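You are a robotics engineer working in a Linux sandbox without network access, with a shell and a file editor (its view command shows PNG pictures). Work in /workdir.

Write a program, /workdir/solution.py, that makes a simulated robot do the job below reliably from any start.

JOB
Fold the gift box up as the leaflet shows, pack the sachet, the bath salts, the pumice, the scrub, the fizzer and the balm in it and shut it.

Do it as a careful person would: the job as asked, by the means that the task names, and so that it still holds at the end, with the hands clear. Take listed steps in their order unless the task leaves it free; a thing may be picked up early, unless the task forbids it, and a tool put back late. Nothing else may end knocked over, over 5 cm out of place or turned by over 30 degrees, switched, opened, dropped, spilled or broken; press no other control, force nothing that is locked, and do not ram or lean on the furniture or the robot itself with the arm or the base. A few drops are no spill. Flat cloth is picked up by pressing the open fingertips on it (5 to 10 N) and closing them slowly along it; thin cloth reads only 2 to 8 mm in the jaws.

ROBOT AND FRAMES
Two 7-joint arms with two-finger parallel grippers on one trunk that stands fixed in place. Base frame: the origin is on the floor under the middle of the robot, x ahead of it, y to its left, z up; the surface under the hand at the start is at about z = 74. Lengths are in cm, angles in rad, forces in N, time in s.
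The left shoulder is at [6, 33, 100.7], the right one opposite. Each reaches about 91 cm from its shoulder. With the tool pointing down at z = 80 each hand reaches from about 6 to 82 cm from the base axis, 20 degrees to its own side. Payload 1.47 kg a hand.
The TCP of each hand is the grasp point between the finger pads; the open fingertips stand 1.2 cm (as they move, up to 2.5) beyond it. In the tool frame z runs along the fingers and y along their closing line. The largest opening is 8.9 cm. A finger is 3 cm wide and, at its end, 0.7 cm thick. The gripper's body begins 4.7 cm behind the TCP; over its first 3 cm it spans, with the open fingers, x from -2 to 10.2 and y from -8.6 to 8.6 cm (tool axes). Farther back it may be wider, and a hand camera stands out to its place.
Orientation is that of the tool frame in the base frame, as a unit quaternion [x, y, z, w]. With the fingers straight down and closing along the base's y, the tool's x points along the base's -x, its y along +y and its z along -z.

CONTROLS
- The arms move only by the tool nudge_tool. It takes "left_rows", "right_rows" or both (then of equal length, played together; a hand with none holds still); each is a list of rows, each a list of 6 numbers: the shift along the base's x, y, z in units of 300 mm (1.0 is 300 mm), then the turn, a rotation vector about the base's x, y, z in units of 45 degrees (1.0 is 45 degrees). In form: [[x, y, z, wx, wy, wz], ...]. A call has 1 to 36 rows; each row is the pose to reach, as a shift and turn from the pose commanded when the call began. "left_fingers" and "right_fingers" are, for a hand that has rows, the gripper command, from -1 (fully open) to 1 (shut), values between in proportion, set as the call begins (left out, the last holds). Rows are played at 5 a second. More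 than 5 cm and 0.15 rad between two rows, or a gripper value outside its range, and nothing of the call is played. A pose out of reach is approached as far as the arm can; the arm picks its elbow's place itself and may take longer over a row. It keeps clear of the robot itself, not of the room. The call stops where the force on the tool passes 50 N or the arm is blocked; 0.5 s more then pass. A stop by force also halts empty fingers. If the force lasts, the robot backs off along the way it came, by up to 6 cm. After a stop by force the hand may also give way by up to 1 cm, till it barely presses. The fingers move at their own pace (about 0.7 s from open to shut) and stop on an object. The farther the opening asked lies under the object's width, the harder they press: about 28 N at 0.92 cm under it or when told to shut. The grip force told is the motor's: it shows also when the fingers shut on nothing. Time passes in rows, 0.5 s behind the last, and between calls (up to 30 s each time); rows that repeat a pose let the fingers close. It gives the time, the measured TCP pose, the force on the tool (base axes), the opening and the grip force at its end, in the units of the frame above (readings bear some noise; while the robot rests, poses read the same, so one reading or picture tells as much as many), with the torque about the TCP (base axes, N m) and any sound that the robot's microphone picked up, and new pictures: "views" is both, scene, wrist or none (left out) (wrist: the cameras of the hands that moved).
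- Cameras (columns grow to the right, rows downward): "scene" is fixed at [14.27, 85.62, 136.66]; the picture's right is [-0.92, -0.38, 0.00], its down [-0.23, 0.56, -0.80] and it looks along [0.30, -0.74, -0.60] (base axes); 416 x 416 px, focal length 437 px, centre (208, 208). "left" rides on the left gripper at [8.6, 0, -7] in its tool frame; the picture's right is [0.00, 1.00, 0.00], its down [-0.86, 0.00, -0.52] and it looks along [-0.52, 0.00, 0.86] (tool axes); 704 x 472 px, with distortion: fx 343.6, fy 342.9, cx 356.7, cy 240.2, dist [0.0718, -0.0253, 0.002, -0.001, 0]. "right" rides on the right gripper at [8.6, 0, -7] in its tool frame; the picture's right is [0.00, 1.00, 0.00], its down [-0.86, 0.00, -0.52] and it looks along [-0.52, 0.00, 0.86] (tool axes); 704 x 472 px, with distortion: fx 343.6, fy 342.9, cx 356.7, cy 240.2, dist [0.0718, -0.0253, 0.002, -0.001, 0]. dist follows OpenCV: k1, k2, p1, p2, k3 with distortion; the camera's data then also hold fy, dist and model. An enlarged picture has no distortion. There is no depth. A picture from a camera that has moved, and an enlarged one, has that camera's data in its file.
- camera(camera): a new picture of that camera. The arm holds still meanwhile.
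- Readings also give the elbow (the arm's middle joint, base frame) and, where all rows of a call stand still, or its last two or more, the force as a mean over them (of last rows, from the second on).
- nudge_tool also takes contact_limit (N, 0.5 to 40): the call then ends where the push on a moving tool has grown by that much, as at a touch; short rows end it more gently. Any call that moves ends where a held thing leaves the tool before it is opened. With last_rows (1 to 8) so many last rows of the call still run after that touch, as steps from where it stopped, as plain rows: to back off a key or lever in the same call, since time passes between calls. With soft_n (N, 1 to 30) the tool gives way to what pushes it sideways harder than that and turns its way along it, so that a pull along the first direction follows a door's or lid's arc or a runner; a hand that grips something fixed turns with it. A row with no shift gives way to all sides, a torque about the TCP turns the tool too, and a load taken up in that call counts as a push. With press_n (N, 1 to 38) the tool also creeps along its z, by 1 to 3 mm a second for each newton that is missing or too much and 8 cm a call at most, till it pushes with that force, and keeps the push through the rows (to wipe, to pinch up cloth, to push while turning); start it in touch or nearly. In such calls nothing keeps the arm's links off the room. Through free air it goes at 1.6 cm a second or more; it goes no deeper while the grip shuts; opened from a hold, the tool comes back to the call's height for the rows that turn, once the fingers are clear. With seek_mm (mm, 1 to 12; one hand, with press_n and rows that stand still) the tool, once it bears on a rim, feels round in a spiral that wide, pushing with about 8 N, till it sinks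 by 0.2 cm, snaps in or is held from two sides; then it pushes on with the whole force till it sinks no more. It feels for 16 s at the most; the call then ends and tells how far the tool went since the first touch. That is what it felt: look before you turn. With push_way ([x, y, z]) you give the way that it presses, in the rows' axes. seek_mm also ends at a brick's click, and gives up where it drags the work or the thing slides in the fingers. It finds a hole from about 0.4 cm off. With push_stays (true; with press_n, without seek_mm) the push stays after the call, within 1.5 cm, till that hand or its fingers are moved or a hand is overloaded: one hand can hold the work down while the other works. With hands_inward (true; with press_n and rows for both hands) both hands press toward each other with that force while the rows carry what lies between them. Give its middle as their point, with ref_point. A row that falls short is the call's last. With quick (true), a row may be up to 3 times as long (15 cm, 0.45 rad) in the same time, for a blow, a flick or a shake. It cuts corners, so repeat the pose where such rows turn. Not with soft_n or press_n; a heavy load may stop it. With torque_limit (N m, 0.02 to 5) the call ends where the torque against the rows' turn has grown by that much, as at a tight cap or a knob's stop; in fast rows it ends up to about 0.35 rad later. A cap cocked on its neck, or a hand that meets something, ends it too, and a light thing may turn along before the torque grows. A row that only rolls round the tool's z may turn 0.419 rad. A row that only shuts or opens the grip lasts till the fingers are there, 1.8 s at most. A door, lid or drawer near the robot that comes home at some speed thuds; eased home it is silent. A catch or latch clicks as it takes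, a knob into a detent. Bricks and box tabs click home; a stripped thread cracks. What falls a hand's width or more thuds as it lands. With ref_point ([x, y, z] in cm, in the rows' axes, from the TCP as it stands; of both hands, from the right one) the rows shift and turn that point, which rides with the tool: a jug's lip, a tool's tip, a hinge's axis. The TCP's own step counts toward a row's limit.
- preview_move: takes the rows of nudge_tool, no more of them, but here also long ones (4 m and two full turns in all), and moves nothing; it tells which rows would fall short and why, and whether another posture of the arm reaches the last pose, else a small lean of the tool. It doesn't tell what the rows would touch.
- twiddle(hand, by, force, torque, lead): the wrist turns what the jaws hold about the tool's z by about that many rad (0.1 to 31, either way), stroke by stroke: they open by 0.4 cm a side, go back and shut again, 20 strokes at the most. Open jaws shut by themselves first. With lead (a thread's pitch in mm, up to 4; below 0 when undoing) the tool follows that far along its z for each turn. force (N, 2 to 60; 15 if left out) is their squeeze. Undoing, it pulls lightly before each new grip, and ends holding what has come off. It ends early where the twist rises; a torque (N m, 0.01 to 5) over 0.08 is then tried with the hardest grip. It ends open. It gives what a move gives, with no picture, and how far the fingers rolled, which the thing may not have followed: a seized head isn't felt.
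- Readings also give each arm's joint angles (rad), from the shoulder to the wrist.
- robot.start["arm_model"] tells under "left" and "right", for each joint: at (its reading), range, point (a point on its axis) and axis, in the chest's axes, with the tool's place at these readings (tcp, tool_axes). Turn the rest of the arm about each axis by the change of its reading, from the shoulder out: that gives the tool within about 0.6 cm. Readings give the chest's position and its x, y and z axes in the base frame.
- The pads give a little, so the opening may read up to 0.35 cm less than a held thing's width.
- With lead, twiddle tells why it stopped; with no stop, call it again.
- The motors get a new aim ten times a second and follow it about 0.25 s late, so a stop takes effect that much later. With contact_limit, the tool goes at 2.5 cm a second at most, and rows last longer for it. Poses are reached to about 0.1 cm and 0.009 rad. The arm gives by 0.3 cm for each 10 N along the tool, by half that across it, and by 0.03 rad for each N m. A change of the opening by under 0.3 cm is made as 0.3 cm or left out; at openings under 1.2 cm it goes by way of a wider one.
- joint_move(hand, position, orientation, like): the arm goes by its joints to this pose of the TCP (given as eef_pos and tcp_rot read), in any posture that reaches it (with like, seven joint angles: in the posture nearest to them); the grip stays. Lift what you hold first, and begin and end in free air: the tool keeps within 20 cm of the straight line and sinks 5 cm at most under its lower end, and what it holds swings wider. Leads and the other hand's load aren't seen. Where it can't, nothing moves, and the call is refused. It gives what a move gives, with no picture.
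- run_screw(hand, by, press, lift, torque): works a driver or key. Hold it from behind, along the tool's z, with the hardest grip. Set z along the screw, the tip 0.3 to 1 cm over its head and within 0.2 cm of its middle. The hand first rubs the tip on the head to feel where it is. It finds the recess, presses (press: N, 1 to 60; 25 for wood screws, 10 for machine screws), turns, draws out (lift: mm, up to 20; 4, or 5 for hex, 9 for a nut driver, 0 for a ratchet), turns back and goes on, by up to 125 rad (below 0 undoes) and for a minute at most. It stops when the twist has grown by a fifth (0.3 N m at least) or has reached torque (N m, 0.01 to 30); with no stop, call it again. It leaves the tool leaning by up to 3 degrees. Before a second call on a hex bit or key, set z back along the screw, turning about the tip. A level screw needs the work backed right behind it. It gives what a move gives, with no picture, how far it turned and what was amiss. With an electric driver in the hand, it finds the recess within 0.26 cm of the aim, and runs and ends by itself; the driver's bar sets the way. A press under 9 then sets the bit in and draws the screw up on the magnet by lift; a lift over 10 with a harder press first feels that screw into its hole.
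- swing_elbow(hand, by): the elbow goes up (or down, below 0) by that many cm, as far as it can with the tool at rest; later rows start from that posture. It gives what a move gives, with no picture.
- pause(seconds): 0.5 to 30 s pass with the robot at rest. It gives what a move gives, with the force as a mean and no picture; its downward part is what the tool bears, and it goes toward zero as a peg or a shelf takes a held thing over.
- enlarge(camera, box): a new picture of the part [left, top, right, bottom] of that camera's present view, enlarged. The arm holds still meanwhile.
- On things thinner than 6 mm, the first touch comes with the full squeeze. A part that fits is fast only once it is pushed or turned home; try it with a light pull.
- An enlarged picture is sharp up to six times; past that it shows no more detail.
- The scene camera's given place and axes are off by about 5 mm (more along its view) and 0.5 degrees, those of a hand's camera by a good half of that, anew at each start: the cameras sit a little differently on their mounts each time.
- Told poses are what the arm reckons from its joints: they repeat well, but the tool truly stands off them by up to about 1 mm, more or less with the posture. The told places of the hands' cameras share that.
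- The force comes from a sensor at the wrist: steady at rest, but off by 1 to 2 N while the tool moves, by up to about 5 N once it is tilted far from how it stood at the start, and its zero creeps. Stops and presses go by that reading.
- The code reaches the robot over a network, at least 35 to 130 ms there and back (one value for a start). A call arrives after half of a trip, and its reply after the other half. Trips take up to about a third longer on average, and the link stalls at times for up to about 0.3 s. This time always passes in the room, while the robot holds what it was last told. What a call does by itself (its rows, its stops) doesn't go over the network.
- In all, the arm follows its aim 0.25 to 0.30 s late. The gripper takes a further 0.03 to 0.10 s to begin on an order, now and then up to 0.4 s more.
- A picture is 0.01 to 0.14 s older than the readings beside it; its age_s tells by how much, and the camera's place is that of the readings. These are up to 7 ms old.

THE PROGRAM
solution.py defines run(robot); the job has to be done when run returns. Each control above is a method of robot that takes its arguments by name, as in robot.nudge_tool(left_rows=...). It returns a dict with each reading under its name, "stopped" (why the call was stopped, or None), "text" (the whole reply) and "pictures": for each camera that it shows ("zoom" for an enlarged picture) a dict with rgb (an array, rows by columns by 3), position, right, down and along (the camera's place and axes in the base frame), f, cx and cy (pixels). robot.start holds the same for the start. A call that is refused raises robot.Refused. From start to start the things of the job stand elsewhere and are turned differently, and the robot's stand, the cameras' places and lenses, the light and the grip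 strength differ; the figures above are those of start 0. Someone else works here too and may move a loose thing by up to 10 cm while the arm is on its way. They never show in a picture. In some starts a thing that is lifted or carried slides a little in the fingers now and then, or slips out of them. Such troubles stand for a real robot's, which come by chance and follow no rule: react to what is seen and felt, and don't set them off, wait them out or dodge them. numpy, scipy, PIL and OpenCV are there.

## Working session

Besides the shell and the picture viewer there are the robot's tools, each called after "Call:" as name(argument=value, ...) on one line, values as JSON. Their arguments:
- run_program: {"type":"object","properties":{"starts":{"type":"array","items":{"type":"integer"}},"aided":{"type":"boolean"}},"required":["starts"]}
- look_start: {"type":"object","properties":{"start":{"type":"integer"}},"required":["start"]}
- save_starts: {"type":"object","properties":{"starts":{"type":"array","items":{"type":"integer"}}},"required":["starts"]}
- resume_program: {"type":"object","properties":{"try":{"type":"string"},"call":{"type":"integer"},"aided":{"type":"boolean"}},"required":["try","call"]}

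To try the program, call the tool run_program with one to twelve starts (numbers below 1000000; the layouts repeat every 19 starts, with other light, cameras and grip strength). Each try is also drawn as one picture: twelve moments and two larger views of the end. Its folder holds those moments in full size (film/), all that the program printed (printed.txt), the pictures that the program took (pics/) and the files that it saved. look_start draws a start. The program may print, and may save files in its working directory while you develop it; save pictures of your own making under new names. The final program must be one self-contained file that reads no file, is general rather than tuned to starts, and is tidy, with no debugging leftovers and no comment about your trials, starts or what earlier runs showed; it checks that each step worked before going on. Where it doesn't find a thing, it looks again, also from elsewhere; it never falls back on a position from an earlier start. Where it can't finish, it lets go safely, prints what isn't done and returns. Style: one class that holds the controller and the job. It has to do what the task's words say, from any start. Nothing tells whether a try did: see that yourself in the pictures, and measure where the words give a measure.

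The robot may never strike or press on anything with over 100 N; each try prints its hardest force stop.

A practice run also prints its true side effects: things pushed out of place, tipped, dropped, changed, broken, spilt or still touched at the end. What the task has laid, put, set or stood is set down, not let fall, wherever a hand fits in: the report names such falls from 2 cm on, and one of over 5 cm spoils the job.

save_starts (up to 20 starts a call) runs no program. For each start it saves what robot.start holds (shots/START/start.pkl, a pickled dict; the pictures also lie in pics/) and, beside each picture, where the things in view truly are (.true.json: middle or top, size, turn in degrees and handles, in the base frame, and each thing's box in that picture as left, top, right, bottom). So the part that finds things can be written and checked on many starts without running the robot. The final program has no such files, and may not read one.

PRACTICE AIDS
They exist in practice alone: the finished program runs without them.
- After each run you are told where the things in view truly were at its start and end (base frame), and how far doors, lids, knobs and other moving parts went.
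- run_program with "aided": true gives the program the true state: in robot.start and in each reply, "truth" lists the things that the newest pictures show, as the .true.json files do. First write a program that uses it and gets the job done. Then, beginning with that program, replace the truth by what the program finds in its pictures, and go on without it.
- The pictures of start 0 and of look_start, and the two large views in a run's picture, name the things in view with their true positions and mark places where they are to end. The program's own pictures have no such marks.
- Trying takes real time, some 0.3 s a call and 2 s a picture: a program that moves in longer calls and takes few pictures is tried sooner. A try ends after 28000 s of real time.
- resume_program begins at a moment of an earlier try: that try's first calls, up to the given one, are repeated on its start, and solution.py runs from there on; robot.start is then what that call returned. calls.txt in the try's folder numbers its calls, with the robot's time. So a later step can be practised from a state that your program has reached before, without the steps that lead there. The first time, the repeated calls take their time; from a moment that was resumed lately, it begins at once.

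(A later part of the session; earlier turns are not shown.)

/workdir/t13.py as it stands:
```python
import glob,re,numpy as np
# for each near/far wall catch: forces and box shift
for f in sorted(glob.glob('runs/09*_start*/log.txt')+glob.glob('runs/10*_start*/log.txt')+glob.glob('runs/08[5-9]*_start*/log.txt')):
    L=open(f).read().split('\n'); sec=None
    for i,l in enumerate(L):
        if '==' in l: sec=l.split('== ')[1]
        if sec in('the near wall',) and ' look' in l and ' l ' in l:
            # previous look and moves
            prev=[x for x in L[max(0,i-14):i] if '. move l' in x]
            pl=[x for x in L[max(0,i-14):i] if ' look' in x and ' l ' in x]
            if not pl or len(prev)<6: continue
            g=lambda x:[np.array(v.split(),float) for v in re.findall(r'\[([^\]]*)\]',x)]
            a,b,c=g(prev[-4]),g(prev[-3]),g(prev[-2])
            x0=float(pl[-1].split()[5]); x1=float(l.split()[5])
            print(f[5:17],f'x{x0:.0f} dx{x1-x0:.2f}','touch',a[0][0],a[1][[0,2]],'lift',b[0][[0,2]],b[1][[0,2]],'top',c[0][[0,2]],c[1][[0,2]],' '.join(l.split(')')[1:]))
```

Call:
run_program(starts=[409,404,432,273,256,228,254,248], aided=true)

```text
start 409: the program ran to its end; ended at 470 s after 338 calls; force stops 0; side effects: none; picture: runs/106_start409/film.png
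truly, at the start (base frame, cm): gift box middle [52.0, 16.9, 74.1], turned 32.0 degrees; sachet middle [59.1, -27.0, 75.6], turned -140.0 degrees; gift box inside top [51.9, 17.0, 74.3], turned 32.0 degrees; bath salts middle [41.9, -17.8, 75.7], turned -149.0 degrees; pumice middle [54.1, -19.8, 75.5], turned -144.0 degrees; scrub middle [48.8, -12.7, 75.6], turned -152.0 degrees; fizzer middle [52.1, -32.1, 75.6], turned -144.0 degrees; balm middle [47.0, -25.0, 75.4], turned -134.0 degrees; gift box left side middle [41.7, 10.6, 74.1], turned to 0.0 degrees (shut 90.0, open 0.0); gift box left front ear middle [47.3, 1.4, 74.1], turned to -0.0 degrees (shut 90.0, open 0.0); gift box front wall middle [57.5, 7.9, 74.1], turned to -0.0 degrees (shut 90.0, open 0.0); gift box wall top middle [58.9, 5.6, 74.1], turned to -0.0 degrees (shut 90.0, open 0.0); gift box left back ear middle [36.2, 19.5, 74.1], turned to 0.0 degrees (shut 90.0, open 0.0); gift box inner wall middle [60.3, 3.3, 74.1], turned to -0.0 degrees (shut 90.0, open 0.0); gift box back wall middle [46.4, 25.9, 74.1], turned to -0.0 degrees (shut 90.0, open 0.0); gift box right side middle [62.2, 23.2, 74.1], turned to 0.0 degrees (shut 90.0, open 0.0)
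truly, at the end (base frame, cm): gift box middle [46.0, 17.9, 74.2], turned 4.0 degrees; sachet middle [59.1, -27.0, 75.6], turned -140.0 degrees; gift box inside top [46.0, 18.1, 74.3], turned 4.0 degrees; bath salts middle [41.9, -17.8, 75.7], turned -149.0 degrees; pumice middle [54.1, -19.8, 75.5], turned -144.0 degrees; scrub middle [48.8, -12.7, 75.6], turned -152.0 degrees; fizzer middle [52.1, -32.1, 75.6], turned -144.0 degrees; balm middle [47.0, -25.0, 75.4], turned -134.0 degrees; gift box right front ear middle [57.4, 8.1, 76.4], turned to -12.6 degrees (shut 90.0, open 0.0); gift box inner wall middle [47.2, 2.0, 74.2], turned to -0.0 degrees (shut 90.0, open 0.0); gift box wall top middle [47.0, 4.6, 74.2], turned to 0.1 degrees (shut 90.0, open 0.0); gift box back wall middle [45.2, 28.5, 74.2], turned to -0.0 degrees (shut 90.0, open 0.0); gift box front wall middle [46.8, 7.4, 74.2], turned to 0.0 degrees (shut 90.0, open 0.0); gift box left back ear middle [33.8, 27.0, 76.3], turned to -33.7 degrees (shut 90.0, open 0.0); gift box right back ear middle [55.7, 29.2, 76.4], turned to -12.6 degrees (shut 90.0, open 0.0); gift box lid middle [44.4, 38.5, 74.1], turned to 0.0 degrees (shut 90.0, open 0.0)
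truly, parts that move: gift box left side turns from 90 (shut) to 0 (open) degrees: 0 at the start, 0 to 155.9 on the way, 82.3 at the end; gift box left front ear turns from 90 (shut) to 0 (open) degrees: -0 at the start, -62.8 to -0 on the way, -33.7 at the end; gift box front wall turns from 90 (shut) to 0 (open) degrees: -0 at the start, -0 to -0 on the way, 0 at the end; gift box wall top turns from 90 (shut) to 0 (open) degrees: -0 at the start, -0 to 0.1 on the way, 0.1 at the end; gift box left back ear turns from 90 (shut) to 0 (open) degrees: 0 at the start, -62.7 to 0 on the way, -33.7 at the end; gift box inner wall turns from 90 (shut) to 0 (open) degrees: -0 at the start, -0 to -0 on the way, -0 at the end; gift box back wall turns from 90 (shut) to 0 (open) degrees: -0 at the start, -0 to -0 on the way, -0 at the end; gift box right side turns from 90 (shut) to 0 (open) degrees: 0 at the start, 0 to 146.5 on the way, 81.3 at the end
done 338 470.0

start 404: the program ran to its end; ended at 370 s after 256 calls; force stops 0; side effects: none; picture: runs/106_start404/film.png
truly, at the start (base frame, cm): gift box middle [44.0, 20.7, 74.1], turned 35.0 degrees; sachet middle [57.7, -27.7, 75.6], turned -167.0 degrees; gift box inside top [43.9, 20.8, 74.3], turned 35.0 degrees; bath salts middle [46.6, -11.7, 75.7], turned -176.0 degrees; pumice middle [56.6, -19.0, 75.5], turned -171.0 degrees; scrub middle [55.1, -10.3, 75.6], turned -179.0 degrees; fizzer middle [49.2, -29.1, 75.6], turned -171.0 degrees; balm middle [47.9, -20.4, 75.4], turned -161.0 degrees; gift box front wall middle [50.1, 12.0, 74.1], turned to -0.0 degrees (shut 90.0, open 0.0); gift box wall top middle [51.7, 9.8, 74.1], turned to -0.0 degrees (shut 90.0, open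 0.0); gift box left front ear middle [40.3, 5.0, 74.1], turned to -0.0 degrees (shut 90.0, open 0.0); gift box inner wall middle [53.2, 7.6, 74.1], turned to -0.0 degrees (shut 90.0, open 0.0); gift box left side middle [34.2, 13.8, 74.1], turned to 0.0 degrees (shut 90.0, open 0.0); pink toiletry tray middle [52.2, -19.7, 74.6], turned -171.0 degrees; gift box right front ear middle [60.1, 18.8, 74.1], turned to -0.0 degrees (shut 90.0, open 0.0); gift box right side middle [53.9, 27.6, 74.1], turned to 0.0 degrees (shut 90.0, open 0.0)
truly, at the end (base frame, cm): gift box middle [41.4, 18.9, 74.2], turned -1.0 degrees; sachet middle [57.7, -27.7, 75.6], turned -167.0 degrees; gift box inside top [41.4, 19.1, 74.3], turned -1.0 degrees; bath salts middle [46.6, -11.7, 75.7], turned -176.0 degrees; pumice middle [56.6, -19.0, 75.5], turned -171.0 degrees; scrub middle [55.1, -10.3, 75.6], turned -179.0 degrees; fizzer middle [49.2, -29.1, 75.6], turned -171.0 degrees; balm middle [47.9, -20.4, 75.4], turned -161.0 degrees; gift box right front ear middle [52.0, 8.1, 76.4], turned to -12.8 degrees (shut 90.0, open 0.0); gift box inner wall middle [41.2, 2.9, 74.2], turned to 0.0 degrees (shut 90.0, open 0.0); gift box wall top middle [41.2, 5.6, 74.2], turned to 0.1 degrees (shut 90.0, open 0.0); gift box left back ear middle [30.2, 29.1, 76.4], turned to -31.6 degrees (shut 90.0, open 0.0); gift box back wall middle [41.5, 29.5, 74.2], turned to -0.0 degrees (shut 90.0, open 0.0); gift box front wall middle [41.3, 8.3, 74.2], turned to 0.0 degrees (shut 90.0, open 0.0); gift box right back ear middle [52.1, 29.2, 76.4], turned to -12.8 degrees (shut 90.0, open 0.0); gift box left side middle [31.5, 19.0, 76.6], turned to 83.9 degrees (shut 90.0, open 0.0)
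truly, parts that move: gift box front wall turns from 90 (shut) to 0 (open) degrees: -0 at the start, -0 to -0 on the way, 0 at the end; gift box wall top turns from 90 (shut) to 0 (open) degrees: -0 at the start, -0 to 0.1 on the way, 0.1 at the end; gift box left front ear turns from 90 (shut) to 0 (open) degrees: -0 at the start, -59.5 to -0 on the way, -31.6 at the end; gift box inner wall turns from 90 (shut) to 0 (open) degrees: -0 at the start, -0 to -0 on the way, 0 at the end; gift box left side turns from 90 (shut) to 0 (open) degrees: 0 at the start, 0 to 154.9 on the way, 83.9 at the end; gift box right front ear turns from 90 (shut) to 0 (open) degrees: -0 at the start, -27.9 to -0 on the way, -12.8 at the end; gift box right side turns from 90 (shut) to 0 (open) degrees: 0 at the start, 0 to 146.6 on the way, 79.9 at the end; gift box right back ear turns from 90 (shut) to 0 (open) degrees: 0 at the start, -27.9 to 0 on the way, -12.8 at the end
the near wall: the edge of the near wall slipped off the pad
done 256 369.4

start 432: the program ran to its end; ended at 285 s after 195 calls; force stops 0; side effects: none; picture: runs/106_start432/film.png
truly, at the start (base frame, cm): gift box middle [33.8, 13.2, 74.1], turned -10.0 degrees; sachet middle [26.6, -21.1, 75.6], turned 16.0 degrees; gift box inside top [33.9, 13.3, 74.3], turned -10.0 degrees; bath salts middle [38.7, -36.5, 75.7], turned 7.0 degrees; pumice middle [28.3, -29.7, 75.5], turned 12.0 degrees; scrub middle [30.3, -38.3, 75.6], turned 4.0 degrees; fizzer middle [35.1, -19.2, 75.6], turned 12.0 degrees; balm middle [36.9, -27.8, 75.4], turned 22.0 degrees; gift box right front ear middle [43.8, 0.5, 74.1], turned to -0.0 degrees (shut 90.0, open 0.0); gift box right side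 middle [45.7, 11.1, 74.1], turned to 0.0 degrees (shut 90.0, open 0.0); gift box leaflet middle [67.4, 9.1, 87.3], turned -96.0 degrees; gift box front wall middle [32.0, 2.7, 74.1], turned to -0.0 degrees (shut 90.0, open 0.0); gift box wall top middle [31.5, 0.1, 74.1], turned to -0.0 degrees (shut 90.0, open 0.0); gift box inner wall middle [31.0, -2.6, 74.1], turned to 0.0 degrees (shut 90.0, open 0.0); gift box right back ear middle [47.5, 21.4, 74.1], turned to 0.0 degrees (shut 90.0, open 0.0); gift box back wall middle [35.7, 23.6, 74.1], turned to -0.0 degrees (shut 90.0, open 0.0)
truly, at the end (base frame, cm): gift box middle [37.6, 19.9, 74.2], turned -2.0 degrees; sachet middle [26.6, -21.1, 75.6], turned 16.0 degrees; gift box inside top [37.6, 20.1, 74.3], turned -2.0 degrees; pumice middle [28.3, -29.7, 75.5], turned 12.0 degrees; fizzer middle [35.1, -19.2, 75.6], turned 12.0 degrees; gift box right front ear middle [48.1, 8.9, 76.4], turned to -15.5 degrees (shut 90.0, open 0.0); gift box inner wall middle [37.1, 3.9, 74.2], turned to -0.0 degrees (shut 90.0, open 0.0); gift box left back ear middle [26.6, 30.4, 76.4], turned to -31.3 degrees (shut 90.0, open 0.0); gift box wall top middle [37.2, 6.6, 74.2], turned to 0.1 degrees (shut 90.0, open 0.0); gift box back wall middle [37.9, 30.5, 74.1], turned to -0.0 degrees (shut 90.0, open 0.0); gift box front wall middle [37.3, 9.3, 74.2], turned to 0.0 degrees (shut 90.0, open 0.0); gift box right back ear middle [48.7, 30.0, 76.4], turned to -15.5 degrees (shut 90.0, open 0.0); gift box left side middle [27.7, 20.2, 76.6], turned to 85.2 degrees (shut 90.0, open 0.0); gift box lid middle [38.2, 40.5, 74.1], turned to 0.0 degrees (shut 90.0, open 0.0); gift box right side middle [47.6, 19.6, 76.5],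 turned to 80.0 degrees (shut 90.0, open 0.0); gift box left lid wing middle [27.2, 41.2, 74.2], turned to 0.0 degrees (shut 90.0, open 0.0)
truly, parts that move: gift box right front ear turns from 90 (shut) to 0 (open) degrees: -0 at the start, -34.3 to -0 on the way, -15.5 at the end; gift box right side turns from 90 (shut) to 0 (open) degrees: 0 at the start, 0 to 148.2 on the way, 80 at the end; gift box front wall turns from 90 (shut) to 0 (open) degrees: -0 at the start, -0 to -0 on the way, 0 at the end; gift box wall top turns from 90 (shut) to 0 (open) degrees: -0 at the start, -0 to 0.1 on the way, 0.1 at the end; gift box inner wall turns from 90 (shut) to 0 (open) degrees: 0 at the start, 0 to 0 on the way, -0 at the end; gift box right back ear turns from 90 (shut) to 0 (open) degrees: 0 at the start, -34.2 to 0 on the way, -15.5 at the end; gift box back wall turns from 90 (shut) to 0 (open) degrees: -0 at the start, -0 to -0 on the way, -0 at the end; gift box lid turns from 90 (shut) to 0 (open) degrees: 0 at the start, 0 to 0 on the way, 0 at the end
done 195 285.0

start 273: the program ran to its end; ended at 282 s after 182 calls; force stops 0; side effects: none; picture: runs/106_start273/film.png
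truly, at the start (base frame, cm): gift box middle [42.4, 7.2, 74.1], turned -6.0 degrees; sachet middle [46.4, -22.9, 75.6], turned 9.0 degrees; gift box inside top [42.4, 7.3, 74.3], turned -6.0 degrees; bath salts middle [56.4, -39.7, 75.7], turned 0.0 degrees; pumice middle [47.0, -31.7, 75.5], turned 5.0 degrees; scrub middle [47.8, -40.4, 75.6], turned -3.0 degrees; fizzer middle [55.1, -22.1, 75.6], turned 5.0 degrees; balm middle [55.7, -30.9, 75.4], turned 15.0 degrees; gift box front wall middle [41.3, -3.4, 74.1], turned to -0.0 degrees (shut 90.0, open 0.0); gift box right side middle [54.4, 6.0, 74.1], turned to 0.0 degrees (shut 90.0, open 0.0); gift box wall top middle [41.0, -6.1, 74.1], turned to -0.0 degrees (shut 90.0, open 0.0); gift box right front ear middle [53.3, -4.7, 74.1], turned to -0.0 degrees (shut 90.0, open 0.0); gift box inner wall middle [40.8, -8.8, 74.1], turned to 0.0 degrees (shut 90.0, open 0.0); gift box leaflet middle [70.1, 10.2, 87.3], turned -98.0 degrees; gift box back wall middle [43.4, 17.7, 74.1], turned to -0.0 degrees (shut 90.0, open 0.0); gift box right back ear middle [55.4, 16.4, 74.1], turned to 0.0 degrees (shut 90.0, open 0.0)
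truly, at the end (base frame, cm): gift box middle [41.0, 19.9, 74.2], turned -2.0 degrees; sachet middle [46.4, -22.9, 75.6], turned 9.0 degrees; gift box inside top [41.0, 20.1, 74.3], turned -2.0 degrees; gift box right front ear middle [51.3, 8.9, 76.4], turned to -12.6 degrees (shut 90.0, open 0.0); gift box inner wall middle [40.4, 3.9, 74.2], turned to 0.0 degrees (shut 90.0, open 0.0); gift box left back ear middle [30.0, 30.4, 76.4], turned to -33.7 degrees (shut 90.0, open 0.0); gift box wall top middle [40.5, 6.6, 74.2], turned to 0.1 degrees (shut 90.0, open 0.0); gift box back wall middle [41.3, 30.5, 74.2], turned to 0.0 degrees (shut 90.0, open 0.0); gift box front wall middle [40.6, 9.3, 74.2], turned to 0.0 degrees (shut 90.0, open 0.0); gift box right back ear middle [52.0, 30.0, 76.4], turned to -12.6 degrees (shut 90.0, open 0.0); gift box left side middle [31.1, 20.3, 76.6], turned to 86.0 degrees (shut 90.0, open 0.0); gift box lid middle [41.7, 40.5, 74.1], turned to -0.0 degrees (shut 90.0, open 0.0); gift box right side middle [51.1, 19.5, 76.5], turned to 78.5 degrees (shut 90.0, open 0.0); gift box left lid wing middle [30.7, 41.2, 74.2], turned to 0.0 degrees (shut 90.0, open 0.0); gift box leaflet middle [70.1, 10.2, 87.3], turned -98.0 degrees; gift box left front ear middle [29.2, 10.1, 76.4], turned to -33.7 degrees (shut 90.0, open 0.0)
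truly, parts that move: gift box front wall turns from 90 (shut) to 0 (open) degrees: -0 at the start, -0 to -0 on the way, 0 at the end; gift box right side turns from 90 (shut) to 0 (open) degrees: 0 at the start, 0 to 146.5 on the way, 78.5 at the end; gift box wall top turns from 90 (shut) to 0 (open) degrees: -0 at the start, -0 to 0.1 on the way, 0.1 at the end; gift box right front ear turns from 90 (shut) to 0 (open) degrees: -0 at the start, -27.9 to -0 on the way, -12.6 at the end; gift box inner wall turns from 90 (shut) to 0 (open) degrees: 0 at the start, 0 to 0 on the way, 0 at the end; gift box back wall turns from 90 (shut) to 0 (open) degrees: -0 at the start, -0 to -0 on the way, 0 at the end; gift box right back ear turns from 90 (shut) to 0 (open) degrees: 0 at the start, -27.9 to 0 on the way, -12.6 at the end; gift box lid turns from 90 (shut) to 0 (open) degrees: 0 at the start, 0 to 0 on the way, -0 at the end
done 182 281.3

start 256: the program ran to its end; ended at 301 s after 195 calls; force stops 0; side effects: none; picture: runs/106_start256/film.png
truly, at the start (base frame, cm): gift box middle [52.3, 18.1, 74.1], turned 7.0 degrees; sachet middle [51.5, -19.3, 75.6], turned 84.0 degrees; gift box inside top [52.2, 18.3, 74.3], turned 7.0 degrees; bath salts middle [70.3, -13.8, 75.7], turned 75.0 degrees; pumice middle [60.2, -20.9, 75.5], turned 80.0 degrees; scrub middle [68.9, -22.3, 75.6], turned 72.0 degrees; fizzer middle [53.0, -10.7, 75.6], turned 80.0 degrees; balm middle [61.6, -12.2, 75.4], turned 90.0 degrees; gift box back wall middle [51.0, 28.6, 74.1], turned to -0.0 degrees (shut 90.0, open 0.0); gift box left side middle [40.3, 16.6, 74.1], turned to 0.0 degrees (shut 90.0, open 0.0); gift box front wall middle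 [53.6, 7.6, 74.1], turned to -0.0 degrees (shut 90.0, open 0.0); gift box right side middle [64.2, 19.6, 74.1], turned to 0.0 degrees (shut 90.0, open 0.0); gift box left back ear middle [39.0, 27.1, 74.1], turned to 0.0 degrees (shut 90.0, open 0.0); gift box wall top middle [53.9, 4.9, 74.1], turned to -0.0 degrees (shut 90.0, open 0.0); gift box right back ear middle [62.9, 30.0, 74.1], turned to 0.0 degrees (shut 90.0, open 0.0); gift box left front ear middle [41.6, 6.0, 74.1], turned to -0.0 degrees (shut 90.0, open 0.0)
truly, at the end (base frame, cm): gift box middle [49.9, 17.1, 74.2], turned 3.0 degrees; sachet middle [51.5, -19.3, 75.6], turned 84.0 degrees; gift box inside top [49.9, 17.2, 74.3], turned 3.0 degrees; bath salts middle [70.3, -13.8, 75.7], turned 75.0 degrees; pumice middle [60.2, -20.9, 75.5], turned 80.0 degrees; scrub middle [68.9, -22.3, 75.6], turned 72.0 degrees; fizzer middle [53.0, -10.7, 75.6], turned 80.0 degrees; balm middle [61.6, -12.2, 75.4], turned 90.0 degrees; gift box right front ear middle [61.0, 7.0, 76.5], turned to -11.6 degrees (shut 90.0, open 0.0); gift box inner wall middle [50.8, 1.1, 74.2], turned to -0.0 degrees (shut 90.0, open 0.0); gift box wall top middle [50.6, 3.8, 74.2], turned to 0.1 degrees (shut 90.0, open 0.0); gift box back wall middle [49.4, 27.6, 74.1], turned to -0.0 degrees (shut 90.0, open 0.0); gift box left back ear middle [38.0, 26.5, 76.4], turned to -35.3 degrees (shut 90.0, open 0.0); gift box front wall middle [50.5, 6.5, 74.2], turned to 0.0 degrees (shut 90.0, open 0.0); gift box right back ear middle [59.9, 28.1, 76.5], turned to -11.6 degrees (shut 90.0, open 0.0); gift box lid middle [48.8, 37.7, 74.1], turned to 0.0 degrees (shut 90.0, open 0.0)
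truly, parts that move: gift box back wall turns from 90 (shut) to 0 (open) degrees: -0 at the start, -0 to -0 on the way, -0 at the end; gift box left side turns from 90 (shut) to 0 (open) degrees: 0 at the start, 0 to 156.6 on the way, 84.2 at the end; gift box front wall turns from 90 (shut) to 0 (open) degrees: -0 at the start, -0 to -0 on the way, 0 at the end; gift box right side turns from 90 (shut) to 0 (open) degrees: 0 at the start, 0 to 145.7 on the way, 82.3 at the end; gift box left back ear turns from 90 (shut) to 0 (open) degrees: 0 at the start, -65 to 0 on the way, -35.3 at the end; gift box wall top turns from 90 (shut) to 0 (open) degrees: -0 at the start, -0 to 0.1 on the way, 0.1 at the end; gift box right back ear turns from 90 (shut) to 0 (open) degrees: 0 at the start, -26.5 to 0 on the way, -11.6 at the end; gift box left front ear turns from 90 (shut) to 0 (open) degrees: -0 at the start, -65 to -0 on the way, -35.3 at the end
done 195 300.8

start 228: the program ran to its end; ended at 275 s after 196 calls; force stops 0; side effects: none; picture: runs/106_start228/film.png
truly, at the start (base frame, cm): gift box middle [38.0, 16.4, 74.1], turned 2.0 degrees; sachet middle [53.0, -29.7, 75.6], turned -125.0 degrees; gift box inside top [38.0, 16.6, 74.3], turned 2.0 degrees; bath salts middle [33.9, -25.4, 75.7], turned -134.0 degrees; pumice middle [46.2, -24.1, 75.5], turned -129.0 degrees; scrub middle [39.3, -18.7, 75.6], turned -137.0 degrees; fizzer middle [47.5, -36.5, 75.6], turned -129.0 degrees; balm middle [40.7, -31.0, 75.4], turned -119.0 degrees; pink toiletry tray middle [43.5, -27.5, 74.6], turned -129.0 degrees; gift box wall top middle [38.5, 3.1, 74.1], turned to -0.0 degrees (shut 90.0, open 0.0); gift box front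 wall middle [38.4, 5.8, 74.1], turned to -0.0 degrees (shut 90.0, open 0.0); gift box inner wall middle [38.6, 0.4, 74.1], turned to 0.0 degrees (shut 90.0, open 0.0); gift box right front ear middle [50.4, 6.1, 74.1], turned to -0.0 degrees (shut 90.0, open 0.0); gift box left front ear middle [26.4, 5.2, 74.1], turned to -0.0 degrees (shut 90.0, open 0.0); gift box leaflet middle [65.7, 12.9, 87.3], turned -95.0 degrees; gift box right side middle [50.1, 16.8, 74.1], turned to 0.0 degrees (shut 90.0, open 0.0)
truly, at the end (base frame, cm): gift box middle [35.7, 19.8, 74.2], turned -2.0 degrees; sachet middle [53.0, -29.7, 75.6], turned -125.0 degrees; gift box inside top [35.7, 20.0, 74.3], turned -2.0 degrees; bath salts middle [33.9, -25.4, 75.7], turned -134.0 degrees; pumice middle [46.2, -24.1, 75.5], turned -129.0 degrees; scrub middle [39.3, -18.7, 75.6], turned -137.0 degrees; fizzer middle [47.5, -36.5, 75.6], turned -129.0 degrees; balm middle [40.7, -31.0, 75.4], turned -119.0 degrees; gift box right front ear middle [46.0, 8.8, 76.4], turned to -12.6 degrees (shut 90.0, open 0.0); gift box inner wall middle [35.1, 3.8, 74.2], turned to -0.0 degrees (shut 90.0, open 0.0); gift box wall top middle [35.2, 6.5, 74.2], turned to 0.1 degrees (shut 90.0, open 0.0); gift box left back ear middle [24.5, 30.2, 76.3], turned to -35.6 degrees (shut 90.0, open 0.0); gift box back wall middle [36.0, 30.4, 74.1], turned to -0.0 degrees (shut 90.0, open 0.0); gift box front wall middle [35.3, 9.3, 74.2], turned to 0.0 degrees (shut 90.0, open 0.0); gift box right back ear middle [46.7, 29.9, 76.4], turned to -12.7 degrees (shut 90.0, open 0.0); gift box left side middle [25.7, 20.2, 76.5], turned to 82.0 degrees (shut 90.0, open 0.0)
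truly, parts that move: gift box wall top turns from 90 (shut) to 0 (open) degrees: -0 at the start, -0 to 0.1 on the way, 0.1 at the end; gift box front wall turns from 90 (shut) to 0 (open) degrees: -0 at the start, -0 to 0.1 on the way, 0 at the end; gift box inner wall turns from 90 (shut) to 0 (open) degrees: 0 at the start, 0 to 0 on the way, -0 at the end; gift box right front ear turns from 90 (shut) to 0 (open) degrees: -0 at the start, -27.9 to -0 on the way, -12.6 at the end; gift box left front ear turns from 90 (shut) to 0 (open) degrees: -0 at the start, -65.4 to -0 on the way, -35.4 at the end; gift box right side turns from 90 (shut) to 0 (open) degrees: 0 at the start, 0 to 146.6 on the way, 80.2 at the end; gift box lid turns from 90 (shut) to 0 (open) degrees: 0 at the start, 0 to 0 on the way, 0 at the end; gift box back wall turns from 90 (shut) to 0 (open) degrees: -0 at the start, -0 to -0 on the way, -0 at the end
done 196 275.0

start 254: the program ran to its end; ended at 302 s after 198 calls; force stops 0; side effects: none; picture: runs/106_start254/film.png
truly, at the start (base frame, cm): gift box middle [42.4, 7.2, 74.1], turned -6.0 degrees; sachet middle [46.4, -22.9, 75.6], turned 9.0 degrees; gift box inside top [42.4, 7.3, 74.3], turned -6.0 degrees; bath salts middle [56.4, -39.7, 75.7], turned 0.0 degrees; pumice middle [47.0, -31.7, 75.5], turned 5.0 degrees; scrub middle [47.8, -40.4, 75.6], turned -3.0 degrees; fizzer middle [55.1, -22.1, 75.6], turned 5.0 degrees; balm middle [55.7, -30.9, 75.4], turned 15.0 degrees; gift box front wall middle [41.3, -3.4, 74.1], turned to -0.0 degrees (shut 90.0, open 0.0); gift box right side middle [54.4, 6.0, 74.1], turned to 0.0 degrees (shut 90.0, open 0.0); gift box wall top middle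 [41.0, -6.1, 74.1], turned to -0.0 degrees (shut 90.0, open 0.0); gift box right front ear middle [53.3, -4.7, 74.1], turned to -0.0 degrees (shut 90.0, open 0.0); gift box inner wall middle [40.8, -8.8, 74.1], turned to 0.0 degrees (shut 90.0, open 0.0); gift box back wall middle [43.4, 17.7, 74.1], turned to -0.0 degrees (shut 90.0, open 0.0); gift box leaflet middle [70.1, 10.2, 87.3], turned -98.0 degrees; gift box right back ear middle [55.4, 16.4, 74.1], turned to 0.0 degrees (shut 90.0, open 0.0)
truly, at the end (base frame, cm): gift box middle [41.0, 20.1, 74.2], turned -2.0 degrees; sachet middle [46.4, -22.9, 75.6], turned 9.0 degrees; gift box inside top [41.0, 20.2, 74.3], turned -2.0 degrees; scrub middle [47.8, -40.4, 75.6], turned -3.0 degrees; gift box right front ear middle [51.3, 9.1, 76.4], turned to -11.9 degrees (shut 90.0, open 0.0); gift box inner wall middle [40.5, 4.1, 74.2], turned to -0.0 degrees (shut 90.0, open 0.0); gift box wall top middle [40.6, 6.7, 74.2], turned to 0.1 degrees (shut 90.0, open 0.0); gift box left back ear middle [29.9, 30.5, 76.4], turned to -32.4 degrees (shut 90.0, open 0.0); gift box back wall middle [41.3, 30.6, 74.2], turned to 0.0 degrees (shut 90.0, open 0.0); gift box front wall middle [40.7, 9.5, 74.2], turned to 0.0 degrees (shut 90.0, open 0.0); gift box right back ear middle [51.8, 30.2, 76.4], turned to -11.9 degrees (shut 90.0, open 0.0); gift box left side middle [31.1, 20.3, 76.6], turned to 84.4 degrees (shut 90.0, open 0.0); gift box lid middle [41.5, 40.7, 74.2], turned to -0.0 degrees (shut 90.0, open 0.0); gift box right side middle [51.0, 19.8, 76.5], turned to 80.6 degrees (shut 90.0, open 0.0); gift box left lid wing middle [30.5, 41.3, 74.2], turned to 0.1 degrees (shut 90.0, open 0.0); gift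 box leaflet middle [70.1, 10.2, 87.3], turned -98.0 degrees
truly, parts that move: gift box front wall turns from 90 (shut) to 0 (open) degrees: -0 at the start, -0 to -0 on the way, 0 at the end; gift box right side turns from 90 (shut) to 0 (open) degrees: 0 at the start, 0 to 146 on the way, 80.6 at the end; gift box wall top turns from 90 (shut) to 0 (open) degrees: -0 at the start, -0 to 0.1 on the way, 0.1 at the end; gift box right front ear turns from 90 (shut) to 0 (open) degrees: -0 at the start, -27.5 to -0 on the way, -11.9 at the end; gift box inner wall turns from 90 (shut) to 0 (open) degrees: 0 at the start, 0 to 0 on the way, -0 at the end; gift box back wall turns from 90 (shut) to 0 (open) degrees: -0 at the start, -0 to -0 on the way, 0 at the end; gift box right back ear turns from 90 (shut) to 0 (open) degrees: 0 at the start, -27.5 to 0 on the way, -11.9 at the end; gift box lid turns from 90 (shut) to 0 (open) degrees: 0 at the start, 0 to 0 on the way, -0 at the end
done 198 301.8

start 248: the program ran to its end; ended at 327 s after 246 calls; force stops 0; side effects: none; picture: runs/106_start248/film.png
truly, at the start (base frame, cm): gift box middle [67.9, 23.4, 74.1], turned 38.0 degrees; sachet middle [58.6, -13.4, 75.6], turned 65.0 degrees; gift box inside top [67.8, 23.6, 74.3], turned 38.0 degrees; bath salts middle [78.1, -14.5, 75.7], turned 56.0 degrees; pumice middle [66.2, -17.9, 75.5], turned 61.0 degrees; scrub middle [74.0, -22.0, 75.6], turned 53.0 degrees; fizzer middle [62.8, -5.8, 75.6], turned 61.0 degrees; balm middle [70.5, -10.2, 75.4], turned 71.0 degrees; pink toiletry tray middle [68.3, -14.0, 74.6], turned 61.0 degrees; gift box left back ear middle [51.9, 24.2, 74.1], turned to 0.0 degrees (shut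 90.0, open 0.0); gift box left side middle [58.4, 16.0, 74.1], turned to 0.0 degrees (shut 90.0, open 0.0); gift box left lid wing middle [46.2, 33.0, 74.1], turned to 0.0 degrees (shut 90.0, open 0.0); gift box left front ear middle [65.1, 7.5, 74.1], turned to -0.0 degrees (shut 90.0, open 0.0)
truly, at the end (base frame, cm): gift box middle [65.2, 21.4, 74.2], turned 4.0 degrees; sachet middle [58.6, -13.4, 75.6], turned 65.0 degrees; gift box inside top [65.2, 21.6, 74.3], turned 4.0 degrees; bath salts middle [78.1, -14.5, 75.7], turned 56.0 degrees; pumice middle [66.2, -17.9, 75.5], turned 61.0 degrees; fizzer middle [62.8, -5.8, 75.6], turned 61.0 degrees; gift box inner wall middle [66.1, 5.4, 74.2], turned to -0.0 degrees (shut 90.0, open 0.0); gift box wall top middle [66.0, 8.1, 74.2], turned to 0.1 degrees (shut 90.0, open 0.0); gift box front wall middle [65.8, 10.8, 74.2], turned to 0.0 degrees (shut 90.0, open 0.0); gift box back wall middle [64.5, 31.9, 74.1], turned to -0.0 degrees (shut 90.0, open 0.0); gift box left front ear middle [53.8, 9.9, 74.2], turned to 0.0 degrees (shut 90.0, open 0.0); gift box lid middle [63.9, 42.0, 74.1], turned to 0.0 degrees (shut 90.0, open 0.0); gift box left back ear middle [52.5, 31.1, 74.2], turned to 0.0 degrees (shut 90.0, open 0.0); gift box right back ear middle [76.6, 32.6, 74.2], turned to 0.1 degrees (shut 90.0, open 0.0); gift box right front ear middle [77.9, 11.4, 74.2], turned to 0.0 degrees (shut 90.0, open 0.0); gift box left lid wing middle [52.9, 41.6, 74.2], turned to 0.1 degrees (shut 90.0, open 0.0)
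truly, parts that move: gift box left back ear turns from 90 (shut) to 0 (open) degrees: 0 at the start, 0 to 0 on the way, 0 at the end; gift box left side turns from 90 (shut) to 0 (open) degrees: 0 at the start, 0 to 0 on the way, 0 at the end; gift box left lid wing turns from 90 (shut) to 0 (open) degrees: 0 at the start, 0 to 0.1 on the way, 0.1 at the end; gift box left front ear turns from 90 (shut) to 0 (open) degrees: -0 at the start, -0 to -0 on the way, 0 at the end; gift box right back ear turns from 90 (shut) to 0 (open) degrees: 0 at the start, 0 to 0.1 on the way, 0.1 at the end; gift box right lid wing turns from 90 (shut) to 0 (open) degrees: 0 at the start, 0 to 0.1 on the way, 0.1 at the end; gift box back wall turns from 90 (shut) to 0 (open) degrees: -0 at the start, -0 to -0 on the way, -0 at the end; gift box lid turns from 90 (shut) to 0 (open) degrees: -0 at the start, -0 to -0 on the way, 0 at the end
the near wall: stopped in row 6 (right hand): the arm was blocked; the commanded pose is now the measured one
the near wall: stopped in row 6 (right hand): the arm was blocked; the commanded pose is now the measured one
the near wall: stopped in row 6 (right hand): the arm was blocked; the commanded pose is now the measured one
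the near wall: stopped in row 6 (right hand): the arm was blocked; the commanded pose is now the measured one
the near wall: stopped in row 6 (right hand): the arm was blocked; the commanded pose is now the measured one
run > fold_sides > ensure > ensure RuntimeError('the near wall has failed')
```

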